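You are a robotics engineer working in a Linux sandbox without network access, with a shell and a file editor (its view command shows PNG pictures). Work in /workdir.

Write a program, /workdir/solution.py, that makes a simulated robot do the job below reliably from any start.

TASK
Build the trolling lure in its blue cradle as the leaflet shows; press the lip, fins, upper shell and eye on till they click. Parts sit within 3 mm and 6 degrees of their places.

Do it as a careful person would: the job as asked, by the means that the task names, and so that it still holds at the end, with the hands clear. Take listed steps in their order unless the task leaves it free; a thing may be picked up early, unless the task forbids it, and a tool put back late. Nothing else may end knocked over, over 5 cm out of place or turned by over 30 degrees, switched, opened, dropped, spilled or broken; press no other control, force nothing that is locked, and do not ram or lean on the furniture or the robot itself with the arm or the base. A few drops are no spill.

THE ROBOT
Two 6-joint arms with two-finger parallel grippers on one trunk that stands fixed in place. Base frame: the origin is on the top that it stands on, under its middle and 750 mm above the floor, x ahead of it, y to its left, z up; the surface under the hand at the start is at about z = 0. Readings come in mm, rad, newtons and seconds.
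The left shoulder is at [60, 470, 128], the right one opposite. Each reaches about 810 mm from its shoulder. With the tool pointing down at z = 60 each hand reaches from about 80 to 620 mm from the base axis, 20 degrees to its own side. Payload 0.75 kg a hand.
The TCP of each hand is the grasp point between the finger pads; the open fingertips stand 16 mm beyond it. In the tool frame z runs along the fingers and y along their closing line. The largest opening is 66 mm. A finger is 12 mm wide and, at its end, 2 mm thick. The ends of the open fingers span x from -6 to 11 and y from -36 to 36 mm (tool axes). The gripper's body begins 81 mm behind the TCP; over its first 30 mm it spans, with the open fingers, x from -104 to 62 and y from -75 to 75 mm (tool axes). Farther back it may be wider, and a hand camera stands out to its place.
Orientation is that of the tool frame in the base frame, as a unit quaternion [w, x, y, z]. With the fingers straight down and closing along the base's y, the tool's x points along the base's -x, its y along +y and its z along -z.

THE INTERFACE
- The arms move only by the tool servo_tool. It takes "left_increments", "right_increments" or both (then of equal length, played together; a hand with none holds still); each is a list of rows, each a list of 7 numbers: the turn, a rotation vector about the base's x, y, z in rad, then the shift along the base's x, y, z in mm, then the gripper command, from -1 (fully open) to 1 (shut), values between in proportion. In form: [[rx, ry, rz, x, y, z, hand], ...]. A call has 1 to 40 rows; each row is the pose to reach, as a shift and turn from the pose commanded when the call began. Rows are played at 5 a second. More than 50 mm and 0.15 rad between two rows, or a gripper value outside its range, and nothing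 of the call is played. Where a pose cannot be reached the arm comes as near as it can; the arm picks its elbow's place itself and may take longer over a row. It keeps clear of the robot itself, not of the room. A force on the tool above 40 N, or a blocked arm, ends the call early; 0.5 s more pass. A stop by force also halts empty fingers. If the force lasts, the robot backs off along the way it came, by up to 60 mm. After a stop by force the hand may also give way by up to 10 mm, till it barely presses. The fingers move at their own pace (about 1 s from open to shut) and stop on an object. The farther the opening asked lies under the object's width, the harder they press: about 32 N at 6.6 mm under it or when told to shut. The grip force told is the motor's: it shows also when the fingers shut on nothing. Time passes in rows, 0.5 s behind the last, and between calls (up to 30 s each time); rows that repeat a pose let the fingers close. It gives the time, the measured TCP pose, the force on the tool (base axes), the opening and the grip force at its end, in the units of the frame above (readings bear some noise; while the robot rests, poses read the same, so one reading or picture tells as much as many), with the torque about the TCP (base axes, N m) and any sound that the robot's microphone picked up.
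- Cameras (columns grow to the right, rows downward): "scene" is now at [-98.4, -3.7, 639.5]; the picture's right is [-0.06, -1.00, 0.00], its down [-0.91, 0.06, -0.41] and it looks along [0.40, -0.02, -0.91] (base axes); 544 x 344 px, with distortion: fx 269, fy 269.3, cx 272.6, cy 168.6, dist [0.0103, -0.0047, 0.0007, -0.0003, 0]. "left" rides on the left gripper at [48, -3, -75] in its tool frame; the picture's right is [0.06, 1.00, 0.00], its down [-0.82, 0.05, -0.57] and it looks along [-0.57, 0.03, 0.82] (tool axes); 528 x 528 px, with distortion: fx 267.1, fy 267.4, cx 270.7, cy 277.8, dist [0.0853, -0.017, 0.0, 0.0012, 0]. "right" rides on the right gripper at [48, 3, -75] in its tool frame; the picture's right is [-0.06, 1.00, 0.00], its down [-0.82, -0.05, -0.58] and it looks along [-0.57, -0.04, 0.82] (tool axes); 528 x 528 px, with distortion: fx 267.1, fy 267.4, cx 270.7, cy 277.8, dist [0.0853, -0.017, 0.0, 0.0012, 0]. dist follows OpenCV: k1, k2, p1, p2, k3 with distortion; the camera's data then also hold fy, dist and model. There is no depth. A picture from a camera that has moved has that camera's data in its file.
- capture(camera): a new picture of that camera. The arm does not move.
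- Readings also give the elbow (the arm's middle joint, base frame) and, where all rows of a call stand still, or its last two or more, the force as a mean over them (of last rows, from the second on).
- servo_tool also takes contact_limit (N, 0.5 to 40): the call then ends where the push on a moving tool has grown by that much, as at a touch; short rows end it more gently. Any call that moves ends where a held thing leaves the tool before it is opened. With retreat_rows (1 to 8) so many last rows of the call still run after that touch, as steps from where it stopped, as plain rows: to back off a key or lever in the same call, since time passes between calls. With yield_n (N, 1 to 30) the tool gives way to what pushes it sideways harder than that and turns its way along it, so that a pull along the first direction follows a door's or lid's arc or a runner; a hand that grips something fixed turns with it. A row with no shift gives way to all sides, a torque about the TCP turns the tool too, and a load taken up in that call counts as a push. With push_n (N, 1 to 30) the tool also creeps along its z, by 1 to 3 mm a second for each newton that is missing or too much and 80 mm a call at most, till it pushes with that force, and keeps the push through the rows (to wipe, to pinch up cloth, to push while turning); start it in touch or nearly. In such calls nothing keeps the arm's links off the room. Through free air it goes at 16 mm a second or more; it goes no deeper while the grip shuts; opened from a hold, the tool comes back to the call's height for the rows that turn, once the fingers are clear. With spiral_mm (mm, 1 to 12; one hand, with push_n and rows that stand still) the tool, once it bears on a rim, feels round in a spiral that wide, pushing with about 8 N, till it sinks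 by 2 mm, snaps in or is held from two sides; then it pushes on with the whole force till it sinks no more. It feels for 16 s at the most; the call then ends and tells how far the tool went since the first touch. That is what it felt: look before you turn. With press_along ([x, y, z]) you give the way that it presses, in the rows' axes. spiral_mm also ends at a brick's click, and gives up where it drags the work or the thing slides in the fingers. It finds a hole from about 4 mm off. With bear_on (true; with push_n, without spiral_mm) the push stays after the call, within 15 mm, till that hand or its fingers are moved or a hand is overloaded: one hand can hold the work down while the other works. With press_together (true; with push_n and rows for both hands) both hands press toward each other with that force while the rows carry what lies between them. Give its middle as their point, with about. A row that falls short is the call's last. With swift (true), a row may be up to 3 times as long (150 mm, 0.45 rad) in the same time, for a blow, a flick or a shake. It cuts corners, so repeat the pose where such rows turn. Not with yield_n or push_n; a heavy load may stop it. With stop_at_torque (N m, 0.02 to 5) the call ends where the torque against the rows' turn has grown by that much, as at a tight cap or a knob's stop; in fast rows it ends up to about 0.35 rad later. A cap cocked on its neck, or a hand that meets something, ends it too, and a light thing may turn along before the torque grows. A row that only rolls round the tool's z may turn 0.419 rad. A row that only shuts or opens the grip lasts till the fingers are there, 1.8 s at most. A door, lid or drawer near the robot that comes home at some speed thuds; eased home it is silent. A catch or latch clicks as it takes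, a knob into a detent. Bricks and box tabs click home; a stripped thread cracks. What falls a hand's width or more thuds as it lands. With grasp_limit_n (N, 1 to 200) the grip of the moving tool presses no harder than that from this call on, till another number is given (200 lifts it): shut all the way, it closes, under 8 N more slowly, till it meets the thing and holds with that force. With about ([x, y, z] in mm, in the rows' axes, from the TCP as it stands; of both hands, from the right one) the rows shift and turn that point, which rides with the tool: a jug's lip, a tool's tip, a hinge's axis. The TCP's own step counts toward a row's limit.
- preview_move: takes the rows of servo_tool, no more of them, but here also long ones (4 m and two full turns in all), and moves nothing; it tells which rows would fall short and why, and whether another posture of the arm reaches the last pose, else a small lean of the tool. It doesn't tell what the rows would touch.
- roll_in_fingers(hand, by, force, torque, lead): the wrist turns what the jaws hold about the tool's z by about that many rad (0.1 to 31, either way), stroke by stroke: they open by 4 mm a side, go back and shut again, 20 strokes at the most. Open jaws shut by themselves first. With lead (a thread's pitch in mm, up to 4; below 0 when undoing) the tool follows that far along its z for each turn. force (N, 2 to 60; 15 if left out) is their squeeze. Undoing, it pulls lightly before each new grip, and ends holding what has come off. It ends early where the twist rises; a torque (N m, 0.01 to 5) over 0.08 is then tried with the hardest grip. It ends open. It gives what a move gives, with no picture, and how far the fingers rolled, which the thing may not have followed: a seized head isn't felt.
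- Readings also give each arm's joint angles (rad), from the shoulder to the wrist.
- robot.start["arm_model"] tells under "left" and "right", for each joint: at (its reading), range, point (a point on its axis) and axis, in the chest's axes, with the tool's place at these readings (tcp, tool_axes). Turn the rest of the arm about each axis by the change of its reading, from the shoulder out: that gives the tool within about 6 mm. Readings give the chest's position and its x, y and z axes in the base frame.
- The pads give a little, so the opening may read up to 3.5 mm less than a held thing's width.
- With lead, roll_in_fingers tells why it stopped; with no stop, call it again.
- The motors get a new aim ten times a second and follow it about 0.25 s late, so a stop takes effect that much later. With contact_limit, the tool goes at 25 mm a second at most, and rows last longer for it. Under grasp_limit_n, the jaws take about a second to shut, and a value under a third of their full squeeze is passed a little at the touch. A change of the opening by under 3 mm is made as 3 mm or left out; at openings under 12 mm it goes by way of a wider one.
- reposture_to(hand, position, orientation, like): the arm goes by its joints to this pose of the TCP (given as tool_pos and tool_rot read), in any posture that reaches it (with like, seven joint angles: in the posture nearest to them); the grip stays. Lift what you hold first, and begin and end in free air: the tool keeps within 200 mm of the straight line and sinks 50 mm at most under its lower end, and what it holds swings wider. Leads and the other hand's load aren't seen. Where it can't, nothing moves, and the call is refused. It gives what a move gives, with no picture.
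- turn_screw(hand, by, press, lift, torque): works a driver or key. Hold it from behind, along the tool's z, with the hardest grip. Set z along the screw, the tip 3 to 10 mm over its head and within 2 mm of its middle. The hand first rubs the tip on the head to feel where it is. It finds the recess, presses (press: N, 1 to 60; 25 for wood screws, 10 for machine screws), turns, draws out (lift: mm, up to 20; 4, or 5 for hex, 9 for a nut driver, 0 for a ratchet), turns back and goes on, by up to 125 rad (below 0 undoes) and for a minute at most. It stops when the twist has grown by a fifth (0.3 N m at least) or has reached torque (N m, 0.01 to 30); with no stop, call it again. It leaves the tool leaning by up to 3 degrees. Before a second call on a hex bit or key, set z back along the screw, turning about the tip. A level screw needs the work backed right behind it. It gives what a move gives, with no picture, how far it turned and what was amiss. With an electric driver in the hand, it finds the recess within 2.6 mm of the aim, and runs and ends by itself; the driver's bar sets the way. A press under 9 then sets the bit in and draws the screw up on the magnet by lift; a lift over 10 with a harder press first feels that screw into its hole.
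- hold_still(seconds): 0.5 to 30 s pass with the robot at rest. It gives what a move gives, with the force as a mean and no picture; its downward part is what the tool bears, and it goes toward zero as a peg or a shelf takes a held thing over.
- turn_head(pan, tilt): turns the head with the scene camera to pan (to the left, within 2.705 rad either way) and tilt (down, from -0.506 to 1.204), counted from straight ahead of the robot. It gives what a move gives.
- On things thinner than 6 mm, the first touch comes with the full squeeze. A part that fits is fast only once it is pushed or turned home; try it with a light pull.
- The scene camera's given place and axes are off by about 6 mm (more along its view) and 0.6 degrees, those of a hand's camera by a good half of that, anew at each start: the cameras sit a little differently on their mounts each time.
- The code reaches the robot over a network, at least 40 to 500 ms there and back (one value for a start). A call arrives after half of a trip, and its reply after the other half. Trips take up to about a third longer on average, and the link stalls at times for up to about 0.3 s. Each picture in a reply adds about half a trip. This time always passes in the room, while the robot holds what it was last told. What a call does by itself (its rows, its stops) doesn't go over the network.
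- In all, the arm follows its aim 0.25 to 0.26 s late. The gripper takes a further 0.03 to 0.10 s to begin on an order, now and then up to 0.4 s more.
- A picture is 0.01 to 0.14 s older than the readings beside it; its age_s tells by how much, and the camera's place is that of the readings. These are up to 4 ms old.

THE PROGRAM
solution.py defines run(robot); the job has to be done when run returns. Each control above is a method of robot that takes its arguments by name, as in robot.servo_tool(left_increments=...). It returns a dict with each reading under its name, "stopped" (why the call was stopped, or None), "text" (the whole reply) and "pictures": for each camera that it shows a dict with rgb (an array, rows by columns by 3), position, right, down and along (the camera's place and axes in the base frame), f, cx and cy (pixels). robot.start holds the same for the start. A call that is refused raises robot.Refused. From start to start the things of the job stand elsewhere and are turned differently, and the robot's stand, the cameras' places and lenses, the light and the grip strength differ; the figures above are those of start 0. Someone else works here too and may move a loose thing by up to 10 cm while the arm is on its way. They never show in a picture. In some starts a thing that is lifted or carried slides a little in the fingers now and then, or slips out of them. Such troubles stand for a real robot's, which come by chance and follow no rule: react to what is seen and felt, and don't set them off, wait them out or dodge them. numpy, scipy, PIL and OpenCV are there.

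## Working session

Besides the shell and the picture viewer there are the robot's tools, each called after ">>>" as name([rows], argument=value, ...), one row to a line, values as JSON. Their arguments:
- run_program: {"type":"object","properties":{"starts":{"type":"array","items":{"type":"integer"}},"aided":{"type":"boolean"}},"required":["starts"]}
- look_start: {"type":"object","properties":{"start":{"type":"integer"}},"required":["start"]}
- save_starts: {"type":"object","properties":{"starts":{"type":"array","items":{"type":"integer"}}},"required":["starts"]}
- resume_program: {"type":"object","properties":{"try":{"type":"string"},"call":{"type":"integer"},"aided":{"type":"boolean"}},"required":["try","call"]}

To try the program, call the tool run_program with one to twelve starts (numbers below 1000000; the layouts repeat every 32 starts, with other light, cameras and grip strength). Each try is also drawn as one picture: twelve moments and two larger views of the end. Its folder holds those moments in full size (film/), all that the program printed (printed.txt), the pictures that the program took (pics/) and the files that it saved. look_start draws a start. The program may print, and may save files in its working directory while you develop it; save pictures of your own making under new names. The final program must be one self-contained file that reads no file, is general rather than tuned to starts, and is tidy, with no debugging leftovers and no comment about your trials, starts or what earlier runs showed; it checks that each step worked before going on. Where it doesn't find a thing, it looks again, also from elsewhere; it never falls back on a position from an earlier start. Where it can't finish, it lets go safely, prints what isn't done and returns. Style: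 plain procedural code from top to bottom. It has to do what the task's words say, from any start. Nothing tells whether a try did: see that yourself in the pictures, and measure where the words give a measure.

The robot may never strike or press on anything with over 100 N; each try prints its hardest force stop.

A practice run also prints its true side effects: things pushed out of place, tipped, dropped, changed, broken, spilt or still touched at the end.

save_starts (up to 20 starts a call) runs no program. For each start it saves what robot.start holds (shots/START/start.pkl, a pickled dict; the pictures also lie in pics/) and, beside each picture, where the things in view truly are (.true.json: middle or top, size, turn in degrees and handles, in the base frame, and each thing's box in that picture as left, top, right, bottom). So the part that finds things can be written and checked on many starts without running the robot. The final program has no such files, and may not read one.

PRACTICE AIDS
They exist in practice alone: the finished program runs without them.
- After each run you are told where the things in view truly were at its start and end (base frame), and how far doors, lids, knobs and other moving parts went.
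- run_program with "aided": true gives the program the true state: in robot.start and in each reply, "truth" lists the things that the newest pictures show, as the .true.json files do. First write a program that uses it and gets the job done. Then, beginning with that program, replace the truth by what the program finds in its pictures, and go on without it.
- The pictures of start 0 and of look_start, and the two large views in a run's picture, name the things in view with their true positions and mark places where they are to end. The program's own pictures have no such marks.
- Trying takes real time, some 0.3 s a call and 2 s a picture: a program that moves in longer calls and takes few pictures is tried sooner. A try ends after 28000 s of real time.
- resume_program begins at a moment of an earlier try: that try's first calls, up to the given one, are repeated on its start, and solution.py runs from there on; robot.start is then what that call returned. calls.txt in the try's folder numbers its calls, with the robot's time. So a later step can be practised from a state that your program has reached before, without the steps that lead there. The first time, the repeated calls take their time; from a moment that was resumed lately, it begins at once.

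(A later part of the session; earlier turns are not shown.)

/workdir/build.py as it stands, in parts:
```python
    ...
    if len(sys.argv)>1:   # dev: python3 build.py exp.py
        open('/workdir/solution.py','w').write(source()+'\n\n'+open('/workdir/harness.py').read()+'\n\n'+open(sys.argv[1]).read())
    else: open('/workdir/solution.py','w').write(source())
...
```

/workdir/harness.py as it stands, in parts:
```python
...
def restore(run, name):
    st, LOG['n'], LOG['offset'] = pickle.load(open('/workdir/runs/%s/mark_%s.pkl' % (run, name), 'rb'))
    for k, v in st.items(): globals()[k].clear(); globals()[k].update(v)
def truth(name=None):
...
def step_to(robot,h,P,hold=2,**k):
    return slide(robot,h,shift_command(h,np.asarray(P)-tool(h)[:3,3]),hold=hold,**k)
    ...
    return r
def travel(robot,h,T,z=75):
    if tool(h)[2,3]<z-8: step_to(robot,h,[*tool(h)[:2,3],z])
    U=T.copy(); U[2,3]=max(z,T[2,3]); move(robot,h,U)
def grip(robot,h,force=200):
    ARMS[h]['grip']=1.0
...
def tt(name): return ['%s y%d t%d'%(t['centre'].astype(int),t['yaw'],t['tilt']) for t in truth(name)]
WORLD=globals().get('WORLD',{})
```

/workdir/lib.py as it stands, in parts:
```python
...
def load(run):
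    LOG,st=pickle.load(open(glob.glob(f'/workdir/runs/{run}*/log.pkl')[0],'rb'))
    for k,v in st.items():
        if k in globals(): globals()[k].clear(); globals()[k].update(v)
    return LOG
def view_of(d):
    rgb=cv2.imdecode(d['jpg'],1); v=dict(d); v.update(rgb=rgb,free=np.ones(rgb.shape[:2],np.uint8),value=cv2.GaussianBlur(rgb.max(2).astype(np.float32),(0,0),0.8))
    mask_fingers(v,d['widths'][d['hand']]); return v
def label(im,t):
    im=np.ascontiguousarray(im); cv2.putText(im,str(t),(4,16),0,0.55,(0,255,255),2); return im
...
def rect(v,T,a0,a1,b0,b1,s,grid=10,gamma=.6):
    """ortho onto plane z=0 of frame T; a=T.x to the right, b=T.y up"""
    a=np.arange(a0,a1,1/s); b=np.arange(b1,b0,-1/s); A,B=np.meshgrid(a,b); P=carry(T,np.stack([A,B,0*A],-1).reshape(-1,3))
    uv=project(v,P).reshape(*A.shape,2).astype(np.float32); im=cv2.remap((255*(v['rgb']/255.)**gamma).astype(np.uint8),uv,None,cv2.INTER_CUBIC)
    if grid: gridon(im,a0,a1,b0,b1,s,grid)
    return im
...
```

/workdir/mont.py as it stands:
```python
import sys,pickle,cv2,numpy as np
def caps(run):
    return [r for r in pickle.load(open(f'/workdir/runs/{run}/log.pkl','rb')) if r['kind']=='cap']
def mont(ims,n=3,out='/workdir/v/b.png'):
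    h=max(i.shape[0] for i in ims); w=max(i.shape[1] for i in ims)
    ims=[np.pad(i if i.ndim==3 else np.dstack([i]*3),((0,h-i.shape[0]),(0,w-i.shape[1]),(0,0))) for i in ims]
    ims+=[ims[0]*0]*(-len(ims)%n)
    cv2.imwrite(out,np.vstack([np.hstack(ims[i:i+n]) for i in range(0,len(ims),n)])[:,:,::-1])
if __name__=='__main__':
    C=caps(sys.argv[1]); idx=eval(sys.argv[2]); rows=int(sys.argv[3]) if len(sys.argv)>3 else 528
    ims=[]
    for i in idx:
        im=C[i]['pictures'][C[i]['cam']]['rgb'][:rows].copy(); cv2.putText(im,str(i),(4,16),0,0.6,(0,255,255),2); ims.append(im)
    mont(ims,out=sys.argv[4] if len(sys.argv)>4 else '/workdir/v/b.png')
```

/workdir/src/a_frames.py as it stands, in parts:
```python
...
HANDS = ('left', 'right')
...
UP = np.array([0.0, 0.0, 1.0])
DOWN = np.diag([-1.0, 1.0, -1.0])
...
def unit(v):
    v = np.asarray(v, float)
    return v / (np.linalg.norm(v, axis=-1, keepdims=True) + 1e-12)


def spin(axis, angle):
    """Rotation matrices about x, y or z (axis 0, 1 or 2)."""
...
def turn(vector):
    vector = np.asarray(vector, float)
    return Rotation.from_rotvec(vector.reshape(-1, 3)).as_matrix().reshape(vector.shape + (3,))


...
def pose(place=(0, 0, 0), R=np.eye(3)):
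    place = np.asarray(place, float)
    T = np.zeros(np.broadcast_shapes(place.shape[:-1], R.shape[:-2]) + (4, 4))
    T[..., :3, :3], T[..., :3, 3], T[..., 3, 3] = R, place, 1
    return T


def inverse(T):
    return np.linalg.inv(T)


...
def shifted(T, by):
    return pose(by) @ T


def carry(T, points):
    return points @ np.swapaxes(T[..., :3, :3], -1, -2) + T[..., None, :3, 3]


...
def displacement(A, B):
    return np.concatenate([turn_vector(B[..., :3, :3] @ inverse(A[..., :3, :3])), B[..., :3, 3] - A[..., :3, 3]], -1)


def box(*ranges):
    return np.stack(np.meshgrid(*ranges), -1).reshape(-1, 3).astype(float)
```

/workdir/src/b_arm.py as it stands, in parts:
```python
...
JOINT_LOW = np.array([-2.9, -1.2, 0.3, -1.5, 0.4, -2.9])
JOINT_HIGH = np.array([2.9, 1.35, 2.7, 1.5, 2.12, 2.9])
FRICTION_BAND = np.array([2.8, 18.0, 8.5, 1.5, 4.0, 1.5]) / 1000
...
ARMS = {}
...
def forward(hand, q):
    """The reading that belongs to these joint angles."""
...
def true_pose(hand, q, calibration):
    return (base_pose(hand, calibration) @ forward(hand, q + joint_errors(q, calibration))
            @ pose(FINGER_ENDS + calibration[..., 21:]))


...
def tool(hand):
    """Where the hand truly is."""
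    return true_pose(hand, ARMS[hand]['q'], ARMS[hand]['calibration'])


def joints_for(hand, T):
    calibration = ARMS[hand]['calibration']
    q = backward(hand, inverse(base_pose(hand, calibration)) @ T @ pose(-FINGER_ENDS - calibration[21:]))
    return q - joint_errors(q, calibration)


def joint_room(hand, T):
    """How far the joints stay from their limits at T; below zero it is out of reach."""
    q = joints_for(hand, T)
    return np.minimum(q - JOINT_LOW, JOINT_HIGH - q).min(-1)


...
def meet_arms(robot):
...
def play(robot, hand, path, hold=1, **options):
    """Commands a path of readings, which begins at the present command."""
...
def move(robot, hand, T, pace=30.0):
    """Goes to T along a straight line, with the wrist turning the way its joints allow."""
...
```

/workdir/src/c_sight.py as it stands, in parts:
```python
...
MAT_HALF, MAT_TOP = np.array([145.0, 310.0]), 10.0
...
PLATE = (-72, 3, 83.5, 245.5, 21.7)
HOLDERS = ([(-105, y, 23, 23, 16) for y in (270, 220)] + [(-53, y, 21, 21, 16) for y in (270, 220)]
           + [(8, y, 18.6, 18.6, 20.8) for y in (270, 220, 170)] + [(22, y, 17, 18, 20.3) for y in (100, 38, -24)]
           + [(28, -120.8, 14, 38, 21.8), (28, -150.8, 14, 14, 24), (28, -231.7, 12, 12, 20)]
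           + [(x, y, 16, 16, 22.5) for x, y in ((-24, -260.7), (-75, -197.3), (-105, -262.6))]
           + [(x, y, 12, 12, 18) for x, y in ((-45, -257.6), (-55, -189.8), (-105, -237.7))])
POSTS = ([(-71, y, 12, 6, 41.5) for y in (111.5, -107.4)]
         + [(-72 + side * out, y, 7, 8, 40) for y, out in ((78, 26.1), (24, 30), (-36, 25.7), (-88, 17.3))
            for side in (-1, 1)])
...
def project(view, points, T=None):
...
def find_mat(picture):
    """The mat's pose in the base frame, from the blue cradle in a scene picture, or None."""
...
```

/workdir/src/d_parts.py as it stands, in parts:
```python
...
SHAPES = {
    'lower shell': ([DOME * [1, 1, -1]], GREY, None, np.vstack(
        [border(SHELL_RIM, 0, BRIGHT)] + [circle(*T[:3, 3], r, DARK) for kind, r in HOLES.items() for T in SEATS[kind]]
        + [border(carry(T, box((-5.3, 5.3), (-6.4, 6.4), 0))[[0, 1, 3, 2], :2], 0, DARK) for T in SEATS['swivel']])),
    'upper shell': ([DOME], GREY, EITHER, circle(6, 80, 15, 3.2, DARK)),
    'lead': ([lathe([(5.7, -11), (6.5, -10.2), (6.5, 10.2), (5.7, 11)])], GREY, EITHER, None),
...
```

```bash
cd /workdir; python3 - <<'E'
import json,numpy as np
short={'lead ballast weight':'lead','brass ballast weight':'brass'}
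for s in range(16):
    th={}
    for c in ('scene','left','right'):
        for t in json.load(open(f'shots/{s}/pics/000_{c}.true.json'))['things']:
            th[(t['name'],tuple(t['centre']))]=t
    th=list(th.values())
    off=np.array([t for t in th if t['name']=='upper lure shell'][0]['centre'])-[100,-140,30]
    print(s,'off',off[:2].astype(int),' | '.join('%s %s y%d t%d'%(t['name'].split()[0][:5] if 'ball' not in t['name'].split()[-1] else 'ball',','.join(str(int(v)) for v in np.array(t['centre'])-off),t['yaw'],t['tilt']) for t in sorted(th,key=lambda t:t['name']) if not any(k in t['name'] for k in ('shell','swivel'))))
print({t['name']:t['size'] for t in th})
E
```

```text
0 off [218 -50] back 21,-231,22 y-172 t0 | belly -166,-79,4 y143 t171 | brass 48,240,20 y122 t0 | brass 39,298,20 y-20 t0 | divin -13,-170,26 y158 t4 | lead -139,239,21 y-161 t0 | lead -141,282,21 y12 t0 | ball -21,295,16 y42 t0 | ball 28,149,16 y-28 t0 | ball 57,2,16 y-9 t0 | tail -144,-224,12 y28 t0
1 off [218  50] back -16,-235,19 y-104 t16 | belly -122,-195,14 y48 t9 | brass 98,270,20 y-152 t0 | brass -59,188,20 y2 t0 | divin -10,-157,26 y103 t4 | lead -58,245,21 y25 t0 | lead 139,258,21 y18 t0 | ball 39,299,16 y-132 t0 | ball 152,135,6 y178 t0 | ball 12,141,16 y136 t0 | tail -105,-257,24 y-90 t0
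2 off [218   0] back -23,-262,24 y-173 t0 | belly -48,-158,14 y-79 t9 | brass -69,322,10 y98 t0 | brass -87,280,20 y-166 t0 | divin 28,-133,31 y-130 t0 | lead -132,285,21 y-32 t0 | lead -27,165,21 y180 t0 | lure 45,-290,17 y-125 t0 | ball 48,328,6 y-143 t0 | ball 50,201,16 y-90 t0 | tail -165,-229,9 y-10 t8
3 off [318   0] back -6,-307,14 y81 t10 | belly -154,-141,9 y-128 t31 | brass 35,268,20 y116 t0 | brass -124,236,20 y-23 t0 | divin 28,-133,31 y-130 t0 | lead -79,266,21 y-90 t0 | lead -152,194,11 y41 t0 | ball -111,152,16 y-69 t0 | ball 8,220,24 y-90 t0 | ball 31,169,16 y-19 t0 | tail -97,-272,24 y144 t0
4 off [218   0] back 19,-316,9 y-174 t32 | belly -152,-97,9 y-144 t30 | brass -21,195,20 y141 t0 | brass -137,162,20 y-64 t0 | divin 28,-133,31 y-130 t0 | lead 82,257,21 y109 t0 | lead -80,299,21 y-150 t0 | lure 90,-289,17 y-43 t0 | ball 52,148,16 y-160 t0 | ball 153,-59,6 y-145 t0 | tail -81,-259,14 y-82 t7
5 off [218  50] back -27,-331,7 y-63 t12 | belly -46,-224,14 y115 t9 | brass -122,256,20 y59 t0 | brass -140,-26,20 y-99 t0 | divin 28,-133,31 y-130 t0 | lead -153,53,11 y-116 t0 | lead -101,161,21 y63 t0 | ball 52,284,16 y9 t0 | ball 152,227,6 y-42 t0 | ball 27,182,16 y-5 t0 | tail -152,-196,10 y52 t14
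6 off [218 -50] back -13,-330,4 y170 t10 | belly -142,-188,14 y151 t9 | brass 102,258,20 y-160 t0 | brass -140,46,20 y0 t0 | divin 9,-177,26 y-15 t4 | lead -5,286,21 y2 t0 | lead -36,151,21 y-176 t0 | lure -5,-253,17 y45 t0 | ball 8,220,24 y-90 t0 | ball 77,-9,16 y78 t0 | tail -66,-202,24 y-75 t25
7 off [368  50] back 99,-298,14 y40 t10 | belly -115,-260,23 y104 t34 | brass -143,50,20 y-31 t0 | brass 164,237,5 y-90 t90 | divin -20,-210,26 y107 t4 | lead -135,205,21 y38 t0 | lead 53,271,21 y51 t0 | ball 102,271,16 y-44 t0 | ball 23,190,16 y-169 t0 | ball 21,135,16 y31 t0 | tail -160,-72,9 y-9 t9
8 off [ 318 -100] back -13,-299,14 y62 t10 | belly -98,-180,14 y44 t9 | brass -167,274,5 y-88 t90 | brass -14,303,20 y92 t0 | divin 14,-120,29 y-94 t2 | lead -141,81,21 y94 t0 | lead 8,251,21 y-52 t0 | ball -24,158,16 y-91 t0 | ball 28,163,16 y-72 t0 | ball 46,193,16 y115 t0 | tail -105,-257,24 y-90 t0
9 off [218  50] back -10,-361,4 y-53 t10 | belly -81,-176,14 y51 t9 | brass 2,320,5 y-1 t90 | brass -85,288,20 y-13 t0 | divin 5,-170,26 y72 t4 | lead -89,186,21 y-1 t0 | lead -154,97,11 y1 t0 | ball 102,305,16 y-62 t0 | ball 8,220,24 y-90 t0 | ball -12,162,16 y17 t0 | tail -121,-273,19 y79 t29
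10 off [218   0] back 41,-312,11 y58 t23 | belly -112,-180,14 y43 t9 | brass -49,163,20 y66 t0 | brass -16,207,20 y147 t0 | divin -6,-227,26 y-165 t4 | lead -124,231,21 y30 t0 | lead -80,168,21 y-137 t0 | ball 15,329,6 y76 t0 | ball 47,164,16 y-72 t0 | ball 341,186,6 y81 t31 | tail -136,-248,16 y64 t12
11 off [ 368 -100] back -23,-352,4 y-75 t10 | belly -37,-211,14 y-42 t9 | brass 0,327,10 y32 t0 | brass 7,296,20 y-72 t0 | divin 10,-150,26 y-151 t4 | lead 87,267,21 y-162 t0 | lead -18,186,21 y-12 t0 | lure 17,-271,17 y50 t0 | ball 8,220,24 y-90 t0 | ball 27,179,16 y115 t0 | tail -152,-175,9 y78 t24
12 off [318 -50] back 23,-341,4 y50 t10 | belly -161,-95,8 y-95 t28 | brass 66,261,20 y-16 t0 | brass -24,245,20 y8 t0 | divin 28,-133,31 y-130 t0 | lead 4,330,11 y21 t0 | lead 20,285,21 y-151 t0 | ball -84,188,16 y-5 t0 | ball 50,217,16 y78 t0 | ball 52,18,16 y28 t0 | tail -105,-257,24 y-90 t0
13 off [268   0] back -30,-261,24 y-90 t0 | belly -93,-176,14 y-66 t9 | brass 4,307,20 y-163 t0 | brass -58,319,10 y164 t0 | divin 10,-87,12 y9 t90 | lead 46,237,21 y-151 t0 | lead 2,250,21 y74 t0 | lure -1,-349,7 y-123 t0 | ball 7,131,16 y-91 t0 | ball -9,44,16 y-151 t0 | tail -105,-257,24 y-90 t0
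14 off [218   0] back -26,-358,4 y-16 t10 | belly -155,-172,9 y-139 t31 | brass 34,284,20 y167 t0 | brass 65,304,20 y-131 t0 | divin 29,-142,26 y141 t4 | lead -119,239,21 y-161 t0 | lead -27,292,21 y26 t0 | lure 52,-333,7 y124 t0 | ball 75,187,16 y-167 t165 | ball 50,131,16 y-41 t0 | tail -57,-263,19 y178 t19
15 off [218  50] back -2,-348,4 y-69 t10 | belly -170,-129,4 y163 t9 | brass -140,117,20 y57 t0 | brass -141,36,20 y-50 t0 | divin 28,-133,31 y-130 t0 | lead -140,222,21 y-22 t0 | lead -137,4,21 y11 t0 | ball 4,417,6 y147 t116 | ball 36,187,16 y13 t0 | ball 6,137,16 y-115 t0 | tail -66,-216,21 y100 t14
{'lower lure shell': [212.0, 54.0, 19.0], 'lead ballast weight': [13.0, 13.0, 22.0], 'brass ballast weight': [11.0, 11.0, 20.0], 'rattle ball': [12.0, 12.0, 12.0], 'hook swivel': [36.0, 12.0, 10.0], 'diving lip': [40.0, 34.0, 36.0], 'tail fin': [46.0, 48.0, 12.0], 'back fin': [54.0, 38.0, 12.0], 'belly fin': [29.0, 36.0, 12.0], 'upper lure shell': [212.0, 54.0, 19.0]}
```

View /workdir/runs/015_start4/film.png

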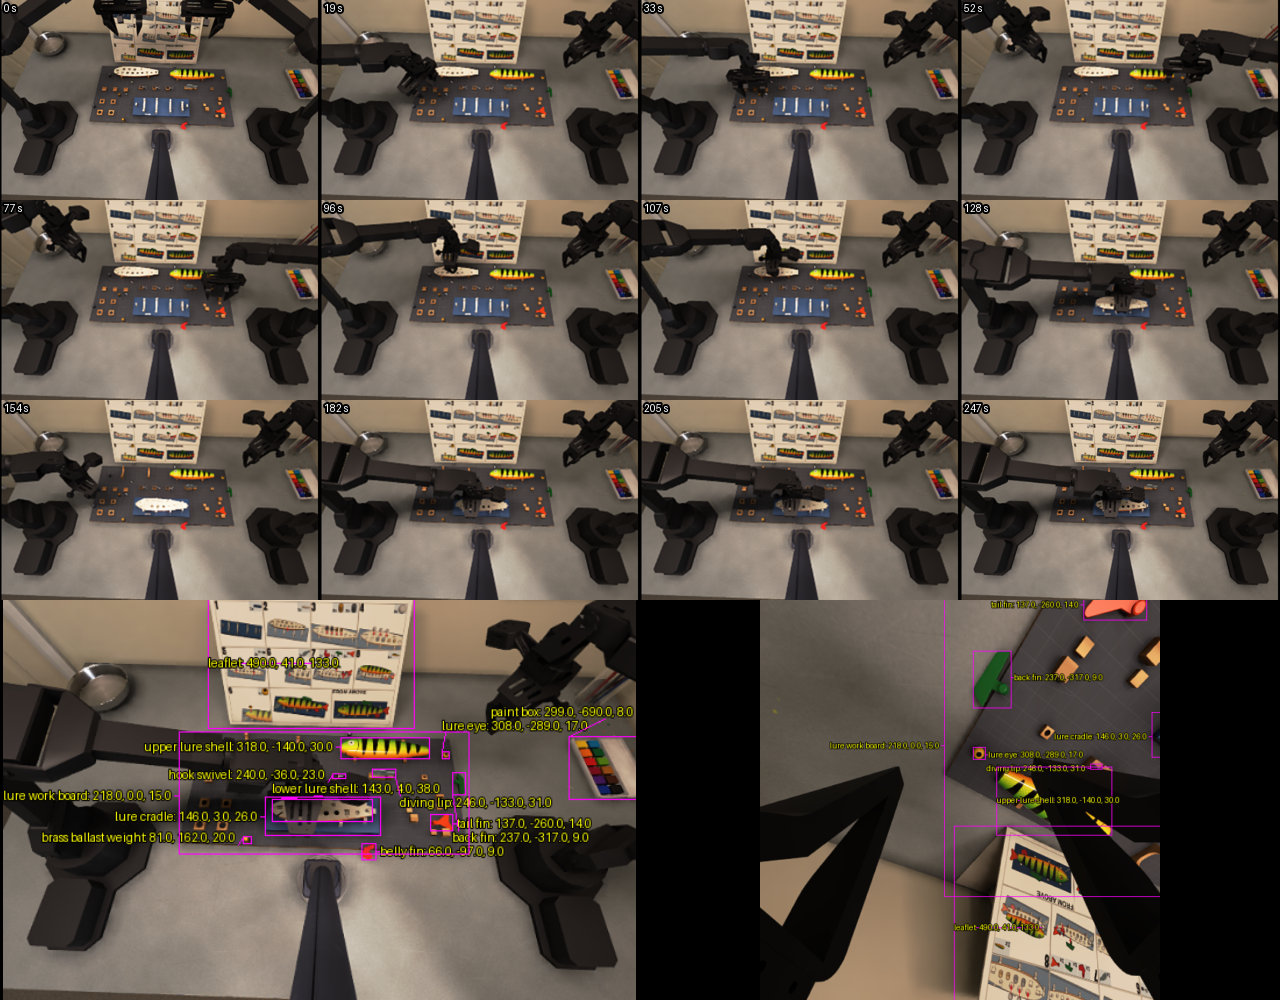

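```bash
cd /workdir; python3 - <<'E'
from lib import *
L=load('013_start13')
print([(i,d['tag'],d['hand'][0]) for i,d in enumerate(L['views'])])
L2=load('013_start12')
print([(i,d['tag'],d['hand'][0]) for i,d in enumerate(L2['views'])])
E
```

```text
[(0, None, 'r'), (1, None, 'r'), (2, None, 'r'), (3, None, 'r'), (4, None, 'r'), (5, None, 'r'), (6, None, 'r'), (7, None, 'r'), (8, 'diving lip', 'r'), (9, 'diving lip', 'r'), (10, 'diving lip', 'r'), (11, 'tail fin', 'r'), (12, 'tail fin', 'r'), (13, 'tail fin', 'r'), (14, 'back fin', 'r'), (15, 'back fin', 'r'), (16, 'back fin', 'r'), (17, 'belly fin', 'r'), (18, 'belly fin', 'r'), (19, 'belly fin', 'r'), (20, 'lure eye', 'r'), (21, 'lure eye', 'r'), (22, 'lure eye', 'r'), (23, 'swivel', 'r'), (24, 'swivel', 'r'), (25, 'swivel', 'r'), (26, 'head', 'r'), (27, 'head', 'r'), (28, 'tailend', 'r'), (29, 'tailend', 'r')]
[(0, None, 'r'), (1, None, 'r'), (2, None, 'r'), (3, None, 'r'), (4, None, 'r'), (5, None, 'r'), (6, None, 'r'), (7, None, 'r'), (8, 'diving lip', 'r'), (9, 'diving lip', 'r'), (10, 'diving lip', 'r'), (11, 'tail fin', 'r'), (12, 'tail fin', 'r'), (13, 'tail fin', 'r'), (14, 'back fin', 'r'), (15, 'back fin', 'r'), (16, 'back fin', 'r'), (17, 'belly fin', 'r'), (18, 'belly fin', 'r'), (19, 'belly fin', 'r'), (20, 'swivel', 'r'), (21, 'swivel', 'r'), (22, 'swivel', 'r'), (23, 'head', 'r'), (24, 'head', 'r'), (25, 'tailend', 'r'), (26, 'tailend', 'r')]
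```

```bash
cd /workdir; python3 - <<'E'
from lib import *
L=load('013_start13')
ims=[label(view_of(L['views'][i])['rgb'][:420],i) for i in (8,14,20,23,26)]
L=load('014_start4')
ims.append(label(view_of(L['views'][-1])['rgb'][:420],'last'))
mont(ims)
print([(i,d['n'],d['hand'][0]) for i,d in enumerate(L['views'])])
E
```

```text
[(0, 4, 'l'), (1, 6, 'l'), (2, 8, 'l'), (3, 10, 'l'), (4, 12, 'l'), (5, 14, 'l'), (6, 16, 'l'), (7, 19, 'l'), (8, 22, 'r'), (9, 24, 'r'), (10, 26, 'r'), (11, 28, 'r'), (12, 30, 'r'), (13, 32, 'r'), (14, 34, 'r'), (15, 37, 'r'), (16, 41, 'l'), (17, 49, 'l'), (18, 61, 'l'), (19, 70, 'l'), (20, 72, 'l'), (21, 76, 'l'), (22, 78, 'l'), (23, 86, 'l'), (24, 96, 'l')]
```

View /workdir/v/b.png

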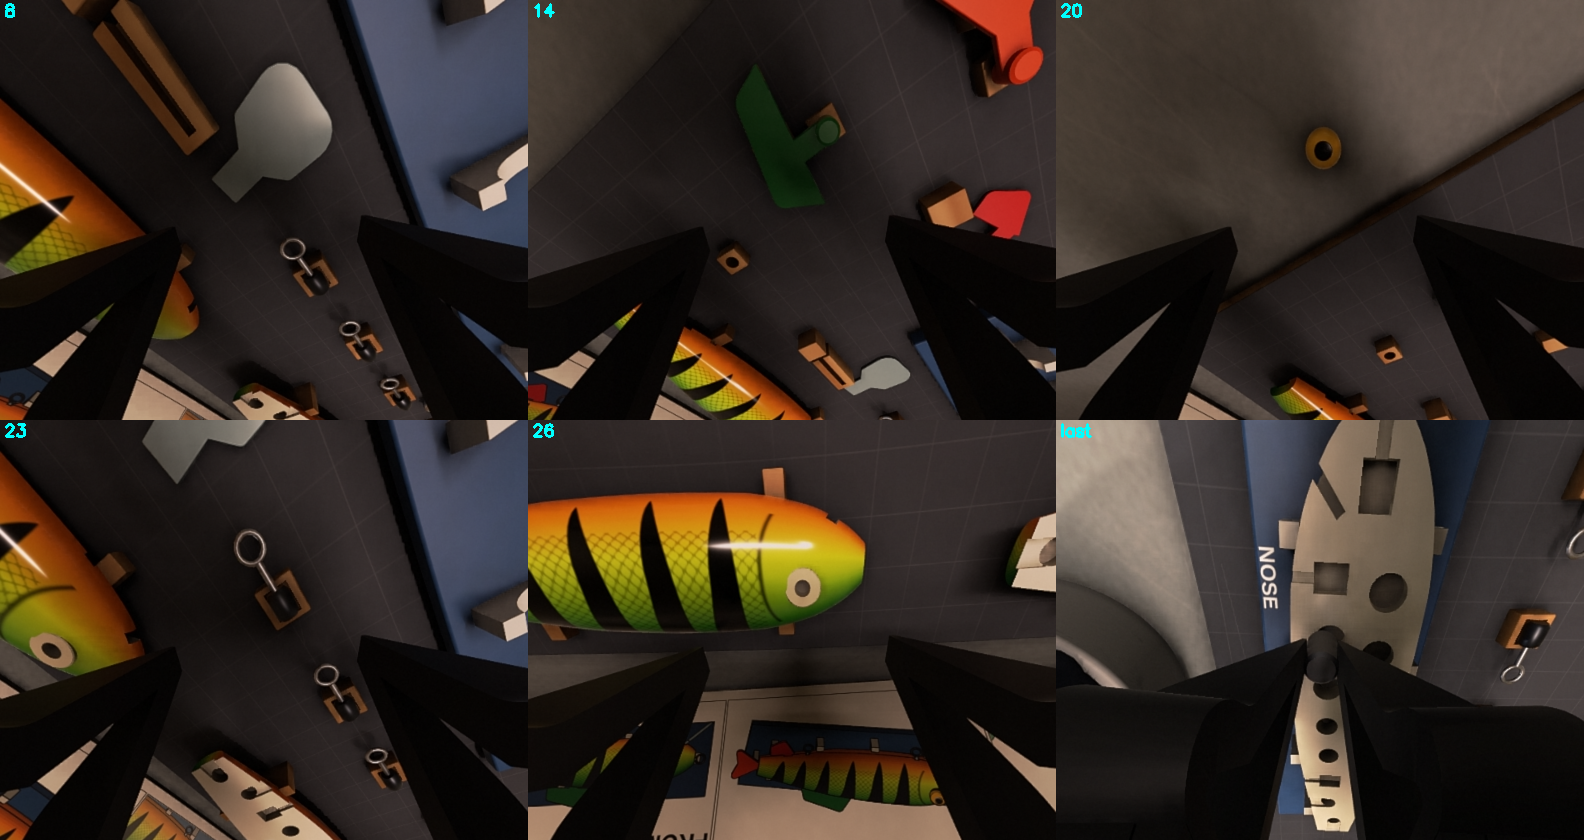

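```bash
cd /workdir; python3 - <<'E'
from lib import *
ims=[label(cv2.imread(f'shots/{s}/pics/000_scene.png')[:,:,::-1],s) for s in (10,15,7,8,5,11,1,3,13)]
mont(ims)
E
python3 - <<'E'
import pickle
for r in ('013_start13','013_start12','014_start4'):
    L=pickle.load(open(f'/workdir/runs/{r}/log.pkl','rb'))[0]
    seen={}
    for v in L['views']:
        for t in v['truth'] or []: seen[t['name']]=t
    print(r,[ (k,t['centre'],t['size'],t['yaw'],t['tilt']) for k,t in seen.items() if not any(w in k for w in ('fin','shell','weight','ball','swivel','lip','eye'))])
E
```

```text
013_start13 []
013_start12 []
014_start4 [('lure cradle', [146.0, 3.0, 26.0], [246.0, 84.0, 32.0], -90.0, 0), ('lure work board', [218.0, 0.0, 15.0], [620.0, 290.0, 30.0], -90.0, 0), ('paint box', [299.0, -690.0, 8.0], [165.0, 134.0, 16.0], -175.0, 0), ('leaflet', [490.0, 41.0, 133.0], [420.0, 193.0, 265.0], -89.0, 0)]
```

View /workdir/v/b.png

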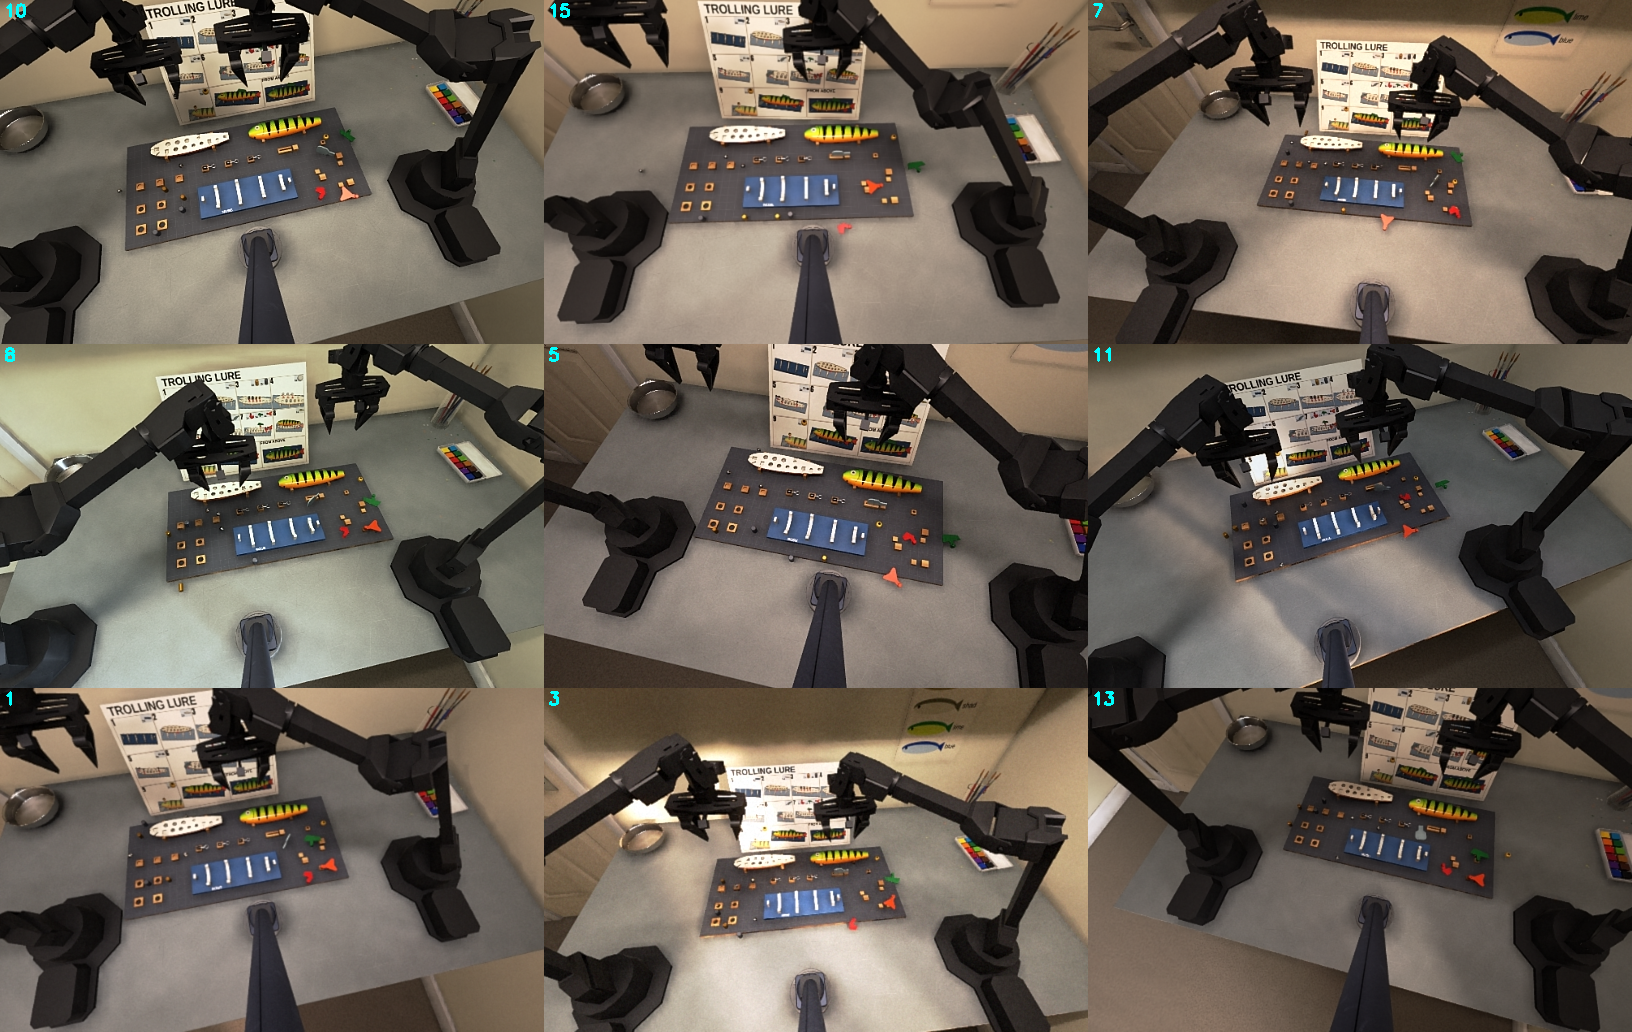

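```bash
cd /workdir; python3 - <<'E'
from lib import *
import pickle
ims=[]
for run in ('014_start4','013_start12'):
    L=load(run)
    for i,d in enumerate(L['views']):
        v=view_of(d)
        for P in ((100,129,20),(100,-140,20)):
            u=project(v,np.array([P],float))[0]
            if 100<u[0]<430 and 40<u[1]<330 and np.linalg.norm(v['pose'][:3,3]-P)<300: ims.append(label(rect(v,pose((P[0],P[1],20)),-60,60,-120,120,2),'%d %s'%(i,v['pose'][:3,3].astype(int))))
print(len(ims)); mont(ims[:12],6)
E
```

```text
16
```

View /workdir/v/b.png

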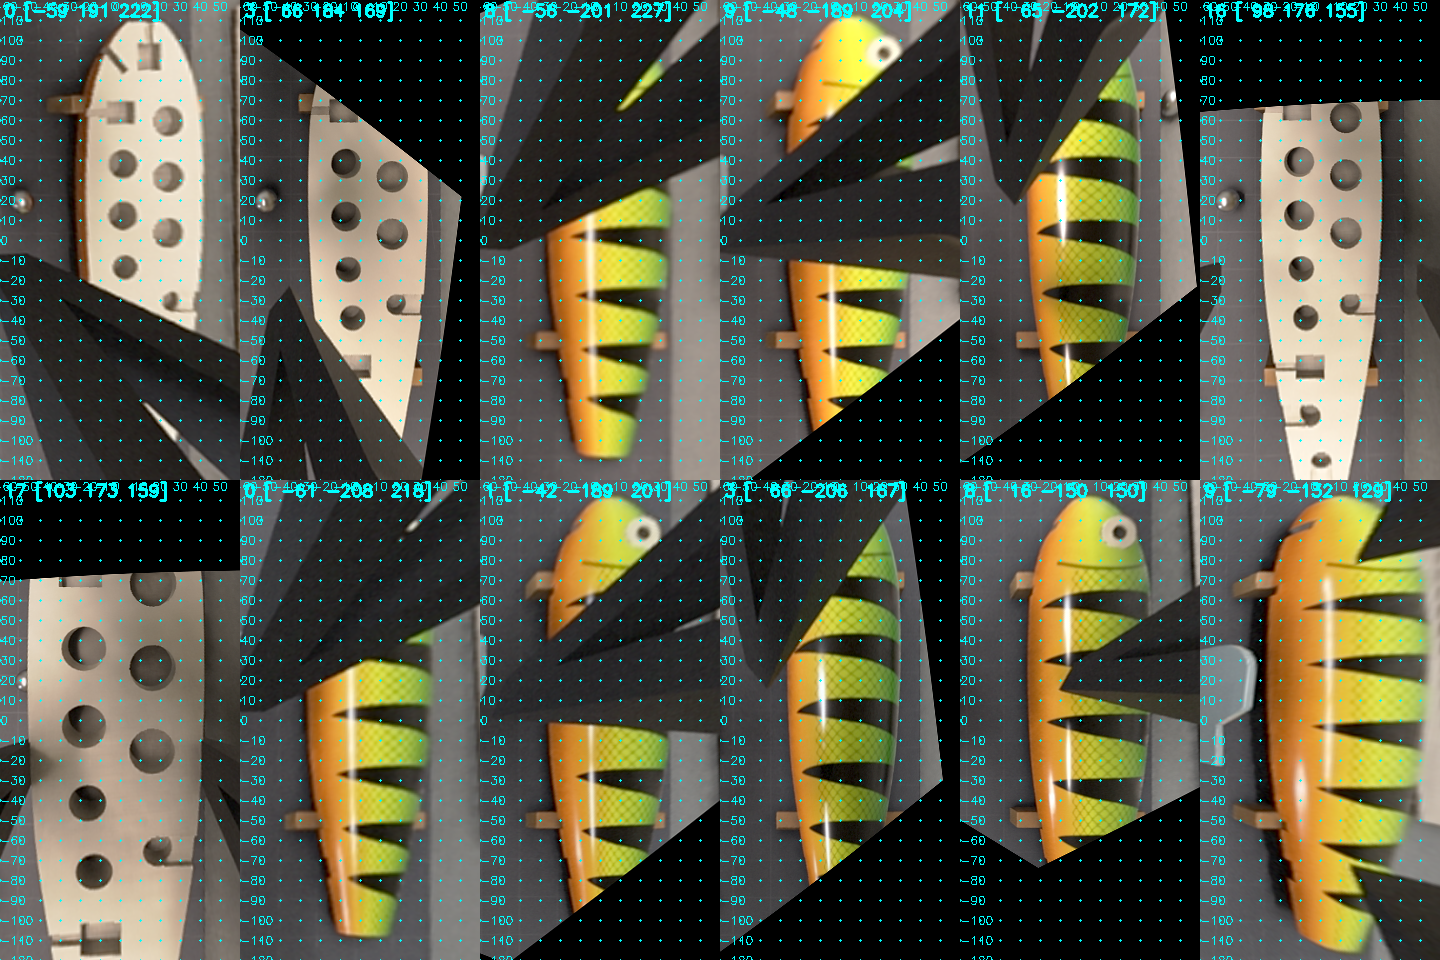

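```bash
cd /workdir
cat > src/e_room.py <<'E'


# ---------------------------------------------------------------- keeping clear

MAP_CORNER, MAP_SIZE = np.array([-450, -700]), (950, 1400)
RIBS = [(-72, y, 2 * out + 7, 8, 40) for y, out in ((78, 26.1), (24, 30), (-36, 25.7), (-88, 17.3))]
STANDS = [(100, 195, 66, 8, 27), (100, 63, 58, 8, 27), (100, -70, 68, 8, 20), (100, -190, 68, 8, 20)]
LEAFLET_FOOT, LEAFLET_SLOPE = 168, 1.4
BODY = np.vstack([box(np.linspace(-35, 30, 4), np.linspace(-75, 75, 7), (-97, -130)),
                  box(np.linspace(-108, -50, 4), (-30, 0, 30), (-97, -135)), box(-72, (-52, 52), -97),
                  box((40, 62), (-25, 0, 25), (-82, -120)), box((-50, 50), (-50, 50), -200)])
WORLD = {}
PARTS = []


def surface_points(piece, spacing=1.0):
    """Points spread over a convex piece."""
    points = []
    for corners in piece[ConvexHull(piece).simplices]:
        steps = np.linspace(0, 1, int(np.ptp(corners, axis=0).max() / spacing) + 2)
        a, b = (grid.ravel() for grid in np.meshgrid(steps, steps))
        points.append(np.c_[a, b, 1 - a - b][a + b < 1.001] @ corners)
    points = np.vstack(points)
    return points[np.unique((points / spacing).round(), axis=0, return_index=True)[1]]


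CLOUDS = {kind: np.vstack([surface_points(piece, 0.8) for piece in shape[0]]) for kind, shape in SHAPES.items()}


def cells(points):
    index = np.clip((points[..., :2] - MAP_CORNER).round().astype(int), 0, np.array(MAP_SIZE) - 1)
    return index[..., 0], index[..., 1]


def map_room(base):
    """The heights of all that is fixed: the kit, the leaflet, the feet of the arms and of the camera's post."""
    x, y = np.meshgrid(*[np.arange(n) + c for n, c in zip(MAP_SIZE, MAP_CORNER)], indexing='ij')
    ground = np.zeros(MAP_SIZE, np.float32)
    for a, b, length, width, top in [(0, 0, *2 * MAT_HALF, MAT_TOP), PLATE] + HOLDERS + STANDS + RIBS + POSTS:
        ground[(abs(x - a) <= length / 2) & (abs(y - b) <= width / 2)] = top
    walls = np.clip((x - LEAFLET_FOOT) * LEAFLET_SLOPE, 0, 270) * (abs(y) < 300)
    x, y, _ = np.moveaxis(carry(inverse(base), np.dstack([x, y, 0 * x])), -1, 0)
    walls = np.maximum(walls, np.clip(30 + 2.5 * (30 - x), 20, 600) * (x < 45) * (abs(y) < 42))
    for arm in ARMS.values():
        away = np.hypot(x - arm['shoulder'][0], y - arm['shoulder'][1])
        walls = np.maximum(walls, np.select([away < 80, away < 120], [200, 30]))
    WORLD['ground'], WORLD['walls'] = ground, walls.astype(np.float32)


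def height_map(without=()):
    heights = np.maximum(WORLD['ground'], WORLD['walls'])
    for part in PARTS:
        if part['pose'] is not None and not any(part is other for other in without):
            points = carry(part['pose'], CLOUDS[part['kind']])
            np.maximum.at(heights, cells(points), points[:, 2])
    return heights


def widened(heights, by):
    return cv2.dilate(heights, cv2.getStructuringElement(cv2.MORPH_ELLIPSE, (2 * by + 1, 2 * by + 1)))


def finger_points(width, backs=(0, 2, 4, 7, 10, 14, 19, 25, 32, 41, 53, 75)):
    return np.vstack([box(np.linspace(-5.2 - .35 * back, 5.4 + .2 * back, 5),
                          np.outer((-1, 1), width / 2 + np.array([.1 * back, .5 + .28 * back, 1 + .45 * back])), -back)
                      for back in backs])


def clearance(heights, T, points):
    """How high the lowest of the points that ride with T stays over the map."""
    points = carry(T, points)
    return (points[..., 2] - heights[cells(points)]).min(-1)


def hand_points(hand):
    """The hand with what it holds."""
    points = [BODY, finger_points(ARMS[hand]['width'], (0, 10, 25, 50))]
    return np.vstack(points + [carry(part['in hand'], CLOUDS[part['kind']][::40]) for part in PARTS if part['hand'] == hand])


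def follow(robot, hand, goal, pace=40.0):
    """Goes to these joint angles evenly."""
    arm = ARMS[hand]
    while True:
        aim = arm['q'] + arm['slack']
        end = goal + np.clip(arm['slack'] + 3 * (goal - arm['q']), -FRICTION_BAND, FRICTION_BAND)
        path = forward(hand, np.linspace(aim, end, 21))
        steps = np.abs(displacement(path[:-1], path[1:])).reshape(-1, 2, 3)
        count = int(25 * (np.linalg.norm(steps, axis=2) / [0.14, pace]).max()) + 2
        share = np.arange(1, count + 1) / count
        share = (share - 0.25 * np.sin(2 * np.pi * share) / (2 * np.pi))[:38, None]
        reply = play(robot, hand, forward(hand, aim + share * (end - aim)), 2)
        if reply['stopped'] or count <= 38:
            return reply


def raised(hand, T, by):
    return np.clip(joints_for(hand, shifted(T, by * UP)), JOINT_LOW, JOINT_HIGH)


def travel(robot, hand, T):
    """Goes to T, by a way over all that stands between."""
    arm = ARMS[hand]
    heights, points, start = widened(height_map(), 12), hand_points(hand), tool(hand)
    for level in np.arange(0, 240, 15):
        ups = [max(level - end[2, 3], 0) for end in (start, T)]
        ends = [raised(hand, end, up) for end, up in zip((start, T), ups)]
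        way = true_pose(hand, np.linspace(*ends, 60), arm['calibration'])
        off_ends = np.minimum(*[np.linalg.norm(displacement(way, way[k]) * ([100] * 3 + [1] * 3), axis=1) for k in (0, -1)])
        if (clearance(heights, way, points) > np.minimum(8 + off_ends / 3, 22)).all():
            break
    if ups[0] > 0:
        follow(robot, hand, ends[0])
    reply = follow(robot, hand, ends[1])
    return follow(robot, hand, raised(hand, T, 0), 25.0) if ups[1] > 0 else reply


def tool_turns(leans):
    """Directions of the tool: straight down and leaning by these degrees to all sides, at all turns about itself."""
    angles = np.radians(np.arange(0, 360, 15))
    leaning = np.vstack([turn(np.radians(lean) * np.c_[np.cos(angles), np.sin(angles), 0 * angles][::2 if lean else 24])
                         for lean in leans])
    return (leaning[:, None] @ spin(2, angles) @ DOWN).reshape(-1, 3, 3)


def effort(hand, T):
    """How unwelcome a pose is to the arm: out of reach, near its limits or leaning."""
    room = joint_room(hand, T)
    return np.where(room > 0, 3 * np.maximum(0.15 - room, 0) / 0.15 + 5 * (1 + T[..., 2, 2]), np.inf)


def way_to(hand, T):
    return np.abs(joints_for(hand, T) - ARMS[hand]['q']) @ [1, 1, 1, .5, .5, .25]


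VIEW_TURNS = tool_turns((0, 15, 30, 45))


def viewpoint(hand, place, distance, along=-UP):
    """A pose from which the hand's camera sees a place clear of its fingers, as nearly along a direction as it can."""
    ray = unit([-0.17, 0, 1])
    T = pose(place, VIEW_TURNS) @ pose(-distance * ray - ARMS[hand]['mount'][:3, 3])
    cost = effort(hand, T) + way_to(hand, T) + 3 * np.linalg.norm(VIEW_TURNS @ ray - unit(along), axis=1)
    cost[clearance(widened(height_map(), 12), T, hand_points(hand)) < 15] = np.inf
    return T[cost.argmin()] if np.isfinite(cost.min()) else None


def park(robot, hand):
    side = 1 if hand == 'left' else -1
    T = ARMS[hand]['base'] @ pose((270, side * 370, 175), spin(2, -side * 0.45) @ DOWN)
    if np.linalg.norm(tool(hand)[:3, 3] - T[:3, 3]) > 30:
        travel(robot, hand, T)
E
python3 - <<'E'
import re
s=open('/workdir/harness.py').read()
s=s.replace("""def travel(robot,h,T,z=75):
    if tool(h)[2,3]<z-8: step_to(robot,h,[*tool(h)[:2,3],z])
    U=T.copy(); U[2,3]=max(z,T[2,3]); move(robot,h,U)
""","")
s=s.replace("WORLD=globals().get('WORLD',{})\n","")
s=s.replace("for k, v in st.items(): globals()[k].clear(); globals()[k].update(v)","for k, v in st.items(): globals()[k].clear(); (globals()[k].update if isinstance(v, dict) else globals()[k].extend)(v)")
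open('/workdir/harness.py','w').write(s)
s=open('/workdir/lib.py').read()
s=s.replace("globals()[k].clear(); globals()[k].update(v)","globals()[k].clear(); (globals()[k].update if isinstance(v,dict) else globals()[k].extend)(v)")
open('/workdir/lib.py','w').write(s)
E
cat > t4.py <<'E'
from lib import *
import types
for s in (0,7,11,5):
    st=pickle.load(open(f'shots/{s}/start.pkl','rb')); robot=types.SimpleNamespace(start=st)
    meet_arms(robot); M=find_mat(st['pictures']['scene'])
    for h in HANDS: ARMS[h]['base']=inverse(M)
    t=time.time(); map_room(inverse(M)); print(s,M[:2,3],time.time()-t)
    for h,sg in (('left',1),('right',-1)):
        for y in (0,75,150,225,300,375):
            t=time.time(); T=viewpoint(h,(-10,sg*y,10),215); 
            if T is None: print('none'); continue
            ARMS[h]['q']=joints_for(h,T); print(h,y,T[:3,3].round(),T[:3,0].round(2),T[:3,2].round(2),ARMS[h]['q'],'%.2f'%(time.time()-t))
E
python3 t4.py | head -30
```

```text
0 [222. -41.] 0.2673971652984619
left 0 [ 21.  21. 126.] [-0.84 -0.48  0.26] [-0.22 -0.13 -0.97] [-1.1   0.79  0.82 -0.26  1.52 -1.61] 0.05
left 75 [ 27.  78. 126.] [-0.97 -0.    0.26] [-0.26  0.   -0.97] [-1.05  0.72  0.94 -0.23  1.62 -1.04] 0.04
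left 150 [ 23. 134. 126.] [-0.84  0.48  0.26] [-0.22  0.13 -0.97] [-1.04  0.61  1.12 -0.13  1.64 -0.51] 0.04
left 225 [ 12. 196. 126.] [-0.69  0.68  0.25] [-0.13  0.22 -0.97] [-1.06  0.43  1.38 -0.    1.59 -0.28] 0.04
left 300 [ 12. 271. 126.] [-0.69  0.68  0.25] [-0.13  0.22 -0.97] [-0.96  0.23  1.65  0.02  1.52 -0.18] 0.04
left 375 [ 12. 346. 126.] [-0.69  0.68  0.25] [-0.13  0.22 -0.97] [-0.81  0.05  1.86  0.06  1.49 -0.04] 0.04
right 0 [ 22. -22. 125.] [-0.84  0.48  0.26] [-0.22  0.13 -0.97] [1.01 0.52 1.26 0.27 1.38 1.48] 0.04
right 75 [ 28. -78. 125.] [-0.97 -0.    0.26] [-0.26  0.   -0.97] [0.95 0.47 1.33 0.21 1.5  0.92] 0.05
right 150 [  25. -133.  125.] [-0.84 -0.48  0.26] [-0.22 -0.13 -0.97] [0.94 0.38 1.45 0.1  1.55 0.4 ] 0.04
right 225 [  13. -195.  126.] [-0.69 -0.68  0.25] [-0.13 -0.22 -0.97] [ 0.95  0.22  1.67 -0.03  1.51  0.17] 0.04
right 300 [  13. -270.  126.] [-0.69 -0.68  0.25] [-0.13 -0.22 -0.97] [ 0.8   0.04  1.88 -0.06  1.48  0.03] 0.05
right 375 [  13. -345.  126.] [-0.69 -0.68  0.25] [-0.13 -0.22 -0.97] [ 0.58 -0.12  2.03 -0.12  1.47 -0.18] 0.04
7 [376.  40.] 0.21349811553955078
left 0 [-11.  38. 125.] [-0.26 -0.93  0.25] [-0.   -0.26 -0.97] [-0.83  0.54  1.23 -0.19  1.19 -2.08] 0.04
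left 75 [-11.  82. 131.] [-0.26 -0.97  0.  ] [ 0.  0. -1.] [-0.84  0.56  1.14  0.    1.44 -2.15] 0.04
left 150 [-11. 157. 131.] [-0.26 -0.97  0.  ] [ 0.  0. -1.] [-0.72  0.38  1.41  0.    1.35 -2.03] 0.04
left 225 [-13. 231. 131.] [-0. -1.  0.] [ 0.  0. -1.] [-0.57  0.23  1.6   0.    1.31 -2.14] 0.04
left 300 [-14. 305. 131.] [ 0.26 -0.97  0.  ] [ 0.  0. -1.] [-0.38  0.12  1.74  0.    1.28 -2.21] 0.04
left 375 [-16. 379. 131.] [ 0.5  -0.87  0.  ] [ 0.  0. -1.] [-0.16  0.05  1.82  0.    1.28 -2.25] 0.04
right 0 [  7. -35. 125.] [-0.48  0.84  0.26] [-0.13  0.22 -0.97] [0.88 0.97 0.49 0.25 1.59 1.94] 0.04
right 75 [ 22. -97. 125.] [-0.84  0.48  0.26] [-0.22  0.13 -0.97] [0.78 0.94 0.54 0.26 1.72 1.33] 0.04
right 150 [  28. -153.  125.] [-0.97 -0.    0.26] [-0.26  0.   -0.97] [0.72 0.9  0.62 0.18 1.81 0.75] 0.04
right 225 [  25. -208.  125.] [-0.84 -0.48  0.26] [-0.22 -0.13 -0.97] [0.7  0.78 0.84 0.05 1.78 0.18] 0.04
right 300 [  25. -283.  125.] [-0.84 -0.48  0.26] [-0.22 -0.13 -0.97] [0.58 0.6  1.13 0.01 1.67 0.06] 0.04
right 375 [  25. -358.  125.] [-0.84 -0.48  0.26] [-0.22 -0.13 -0.97] [ 0.43  0.48  1.32 -0.02  1.61 -0.09] 0.04
11 [ 372. -103.] 0.17952704429626465
left 0 [-29.  33. 125.] [-0.01 -0.97  0.22] [ 0.13 -0.22 -0.97] [-1.09  0.97  0.5   0.01  1.41 -2.66] 0.04
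left 75 [  4. 108. 126.] [-0.24 -0.94  0.25] [-0.13 -0.22 -0.97] [-0.87  0.89  0.64 -0.25  1.52 -2.18] 0.04
left 150 [ 20. 171. 125.] [-0.84 -0.48  0.26] [-0.22 -0.13 -0.97] [-0.77  0.87  0.67 -0.25  1.67 -1.31] 0.04
```

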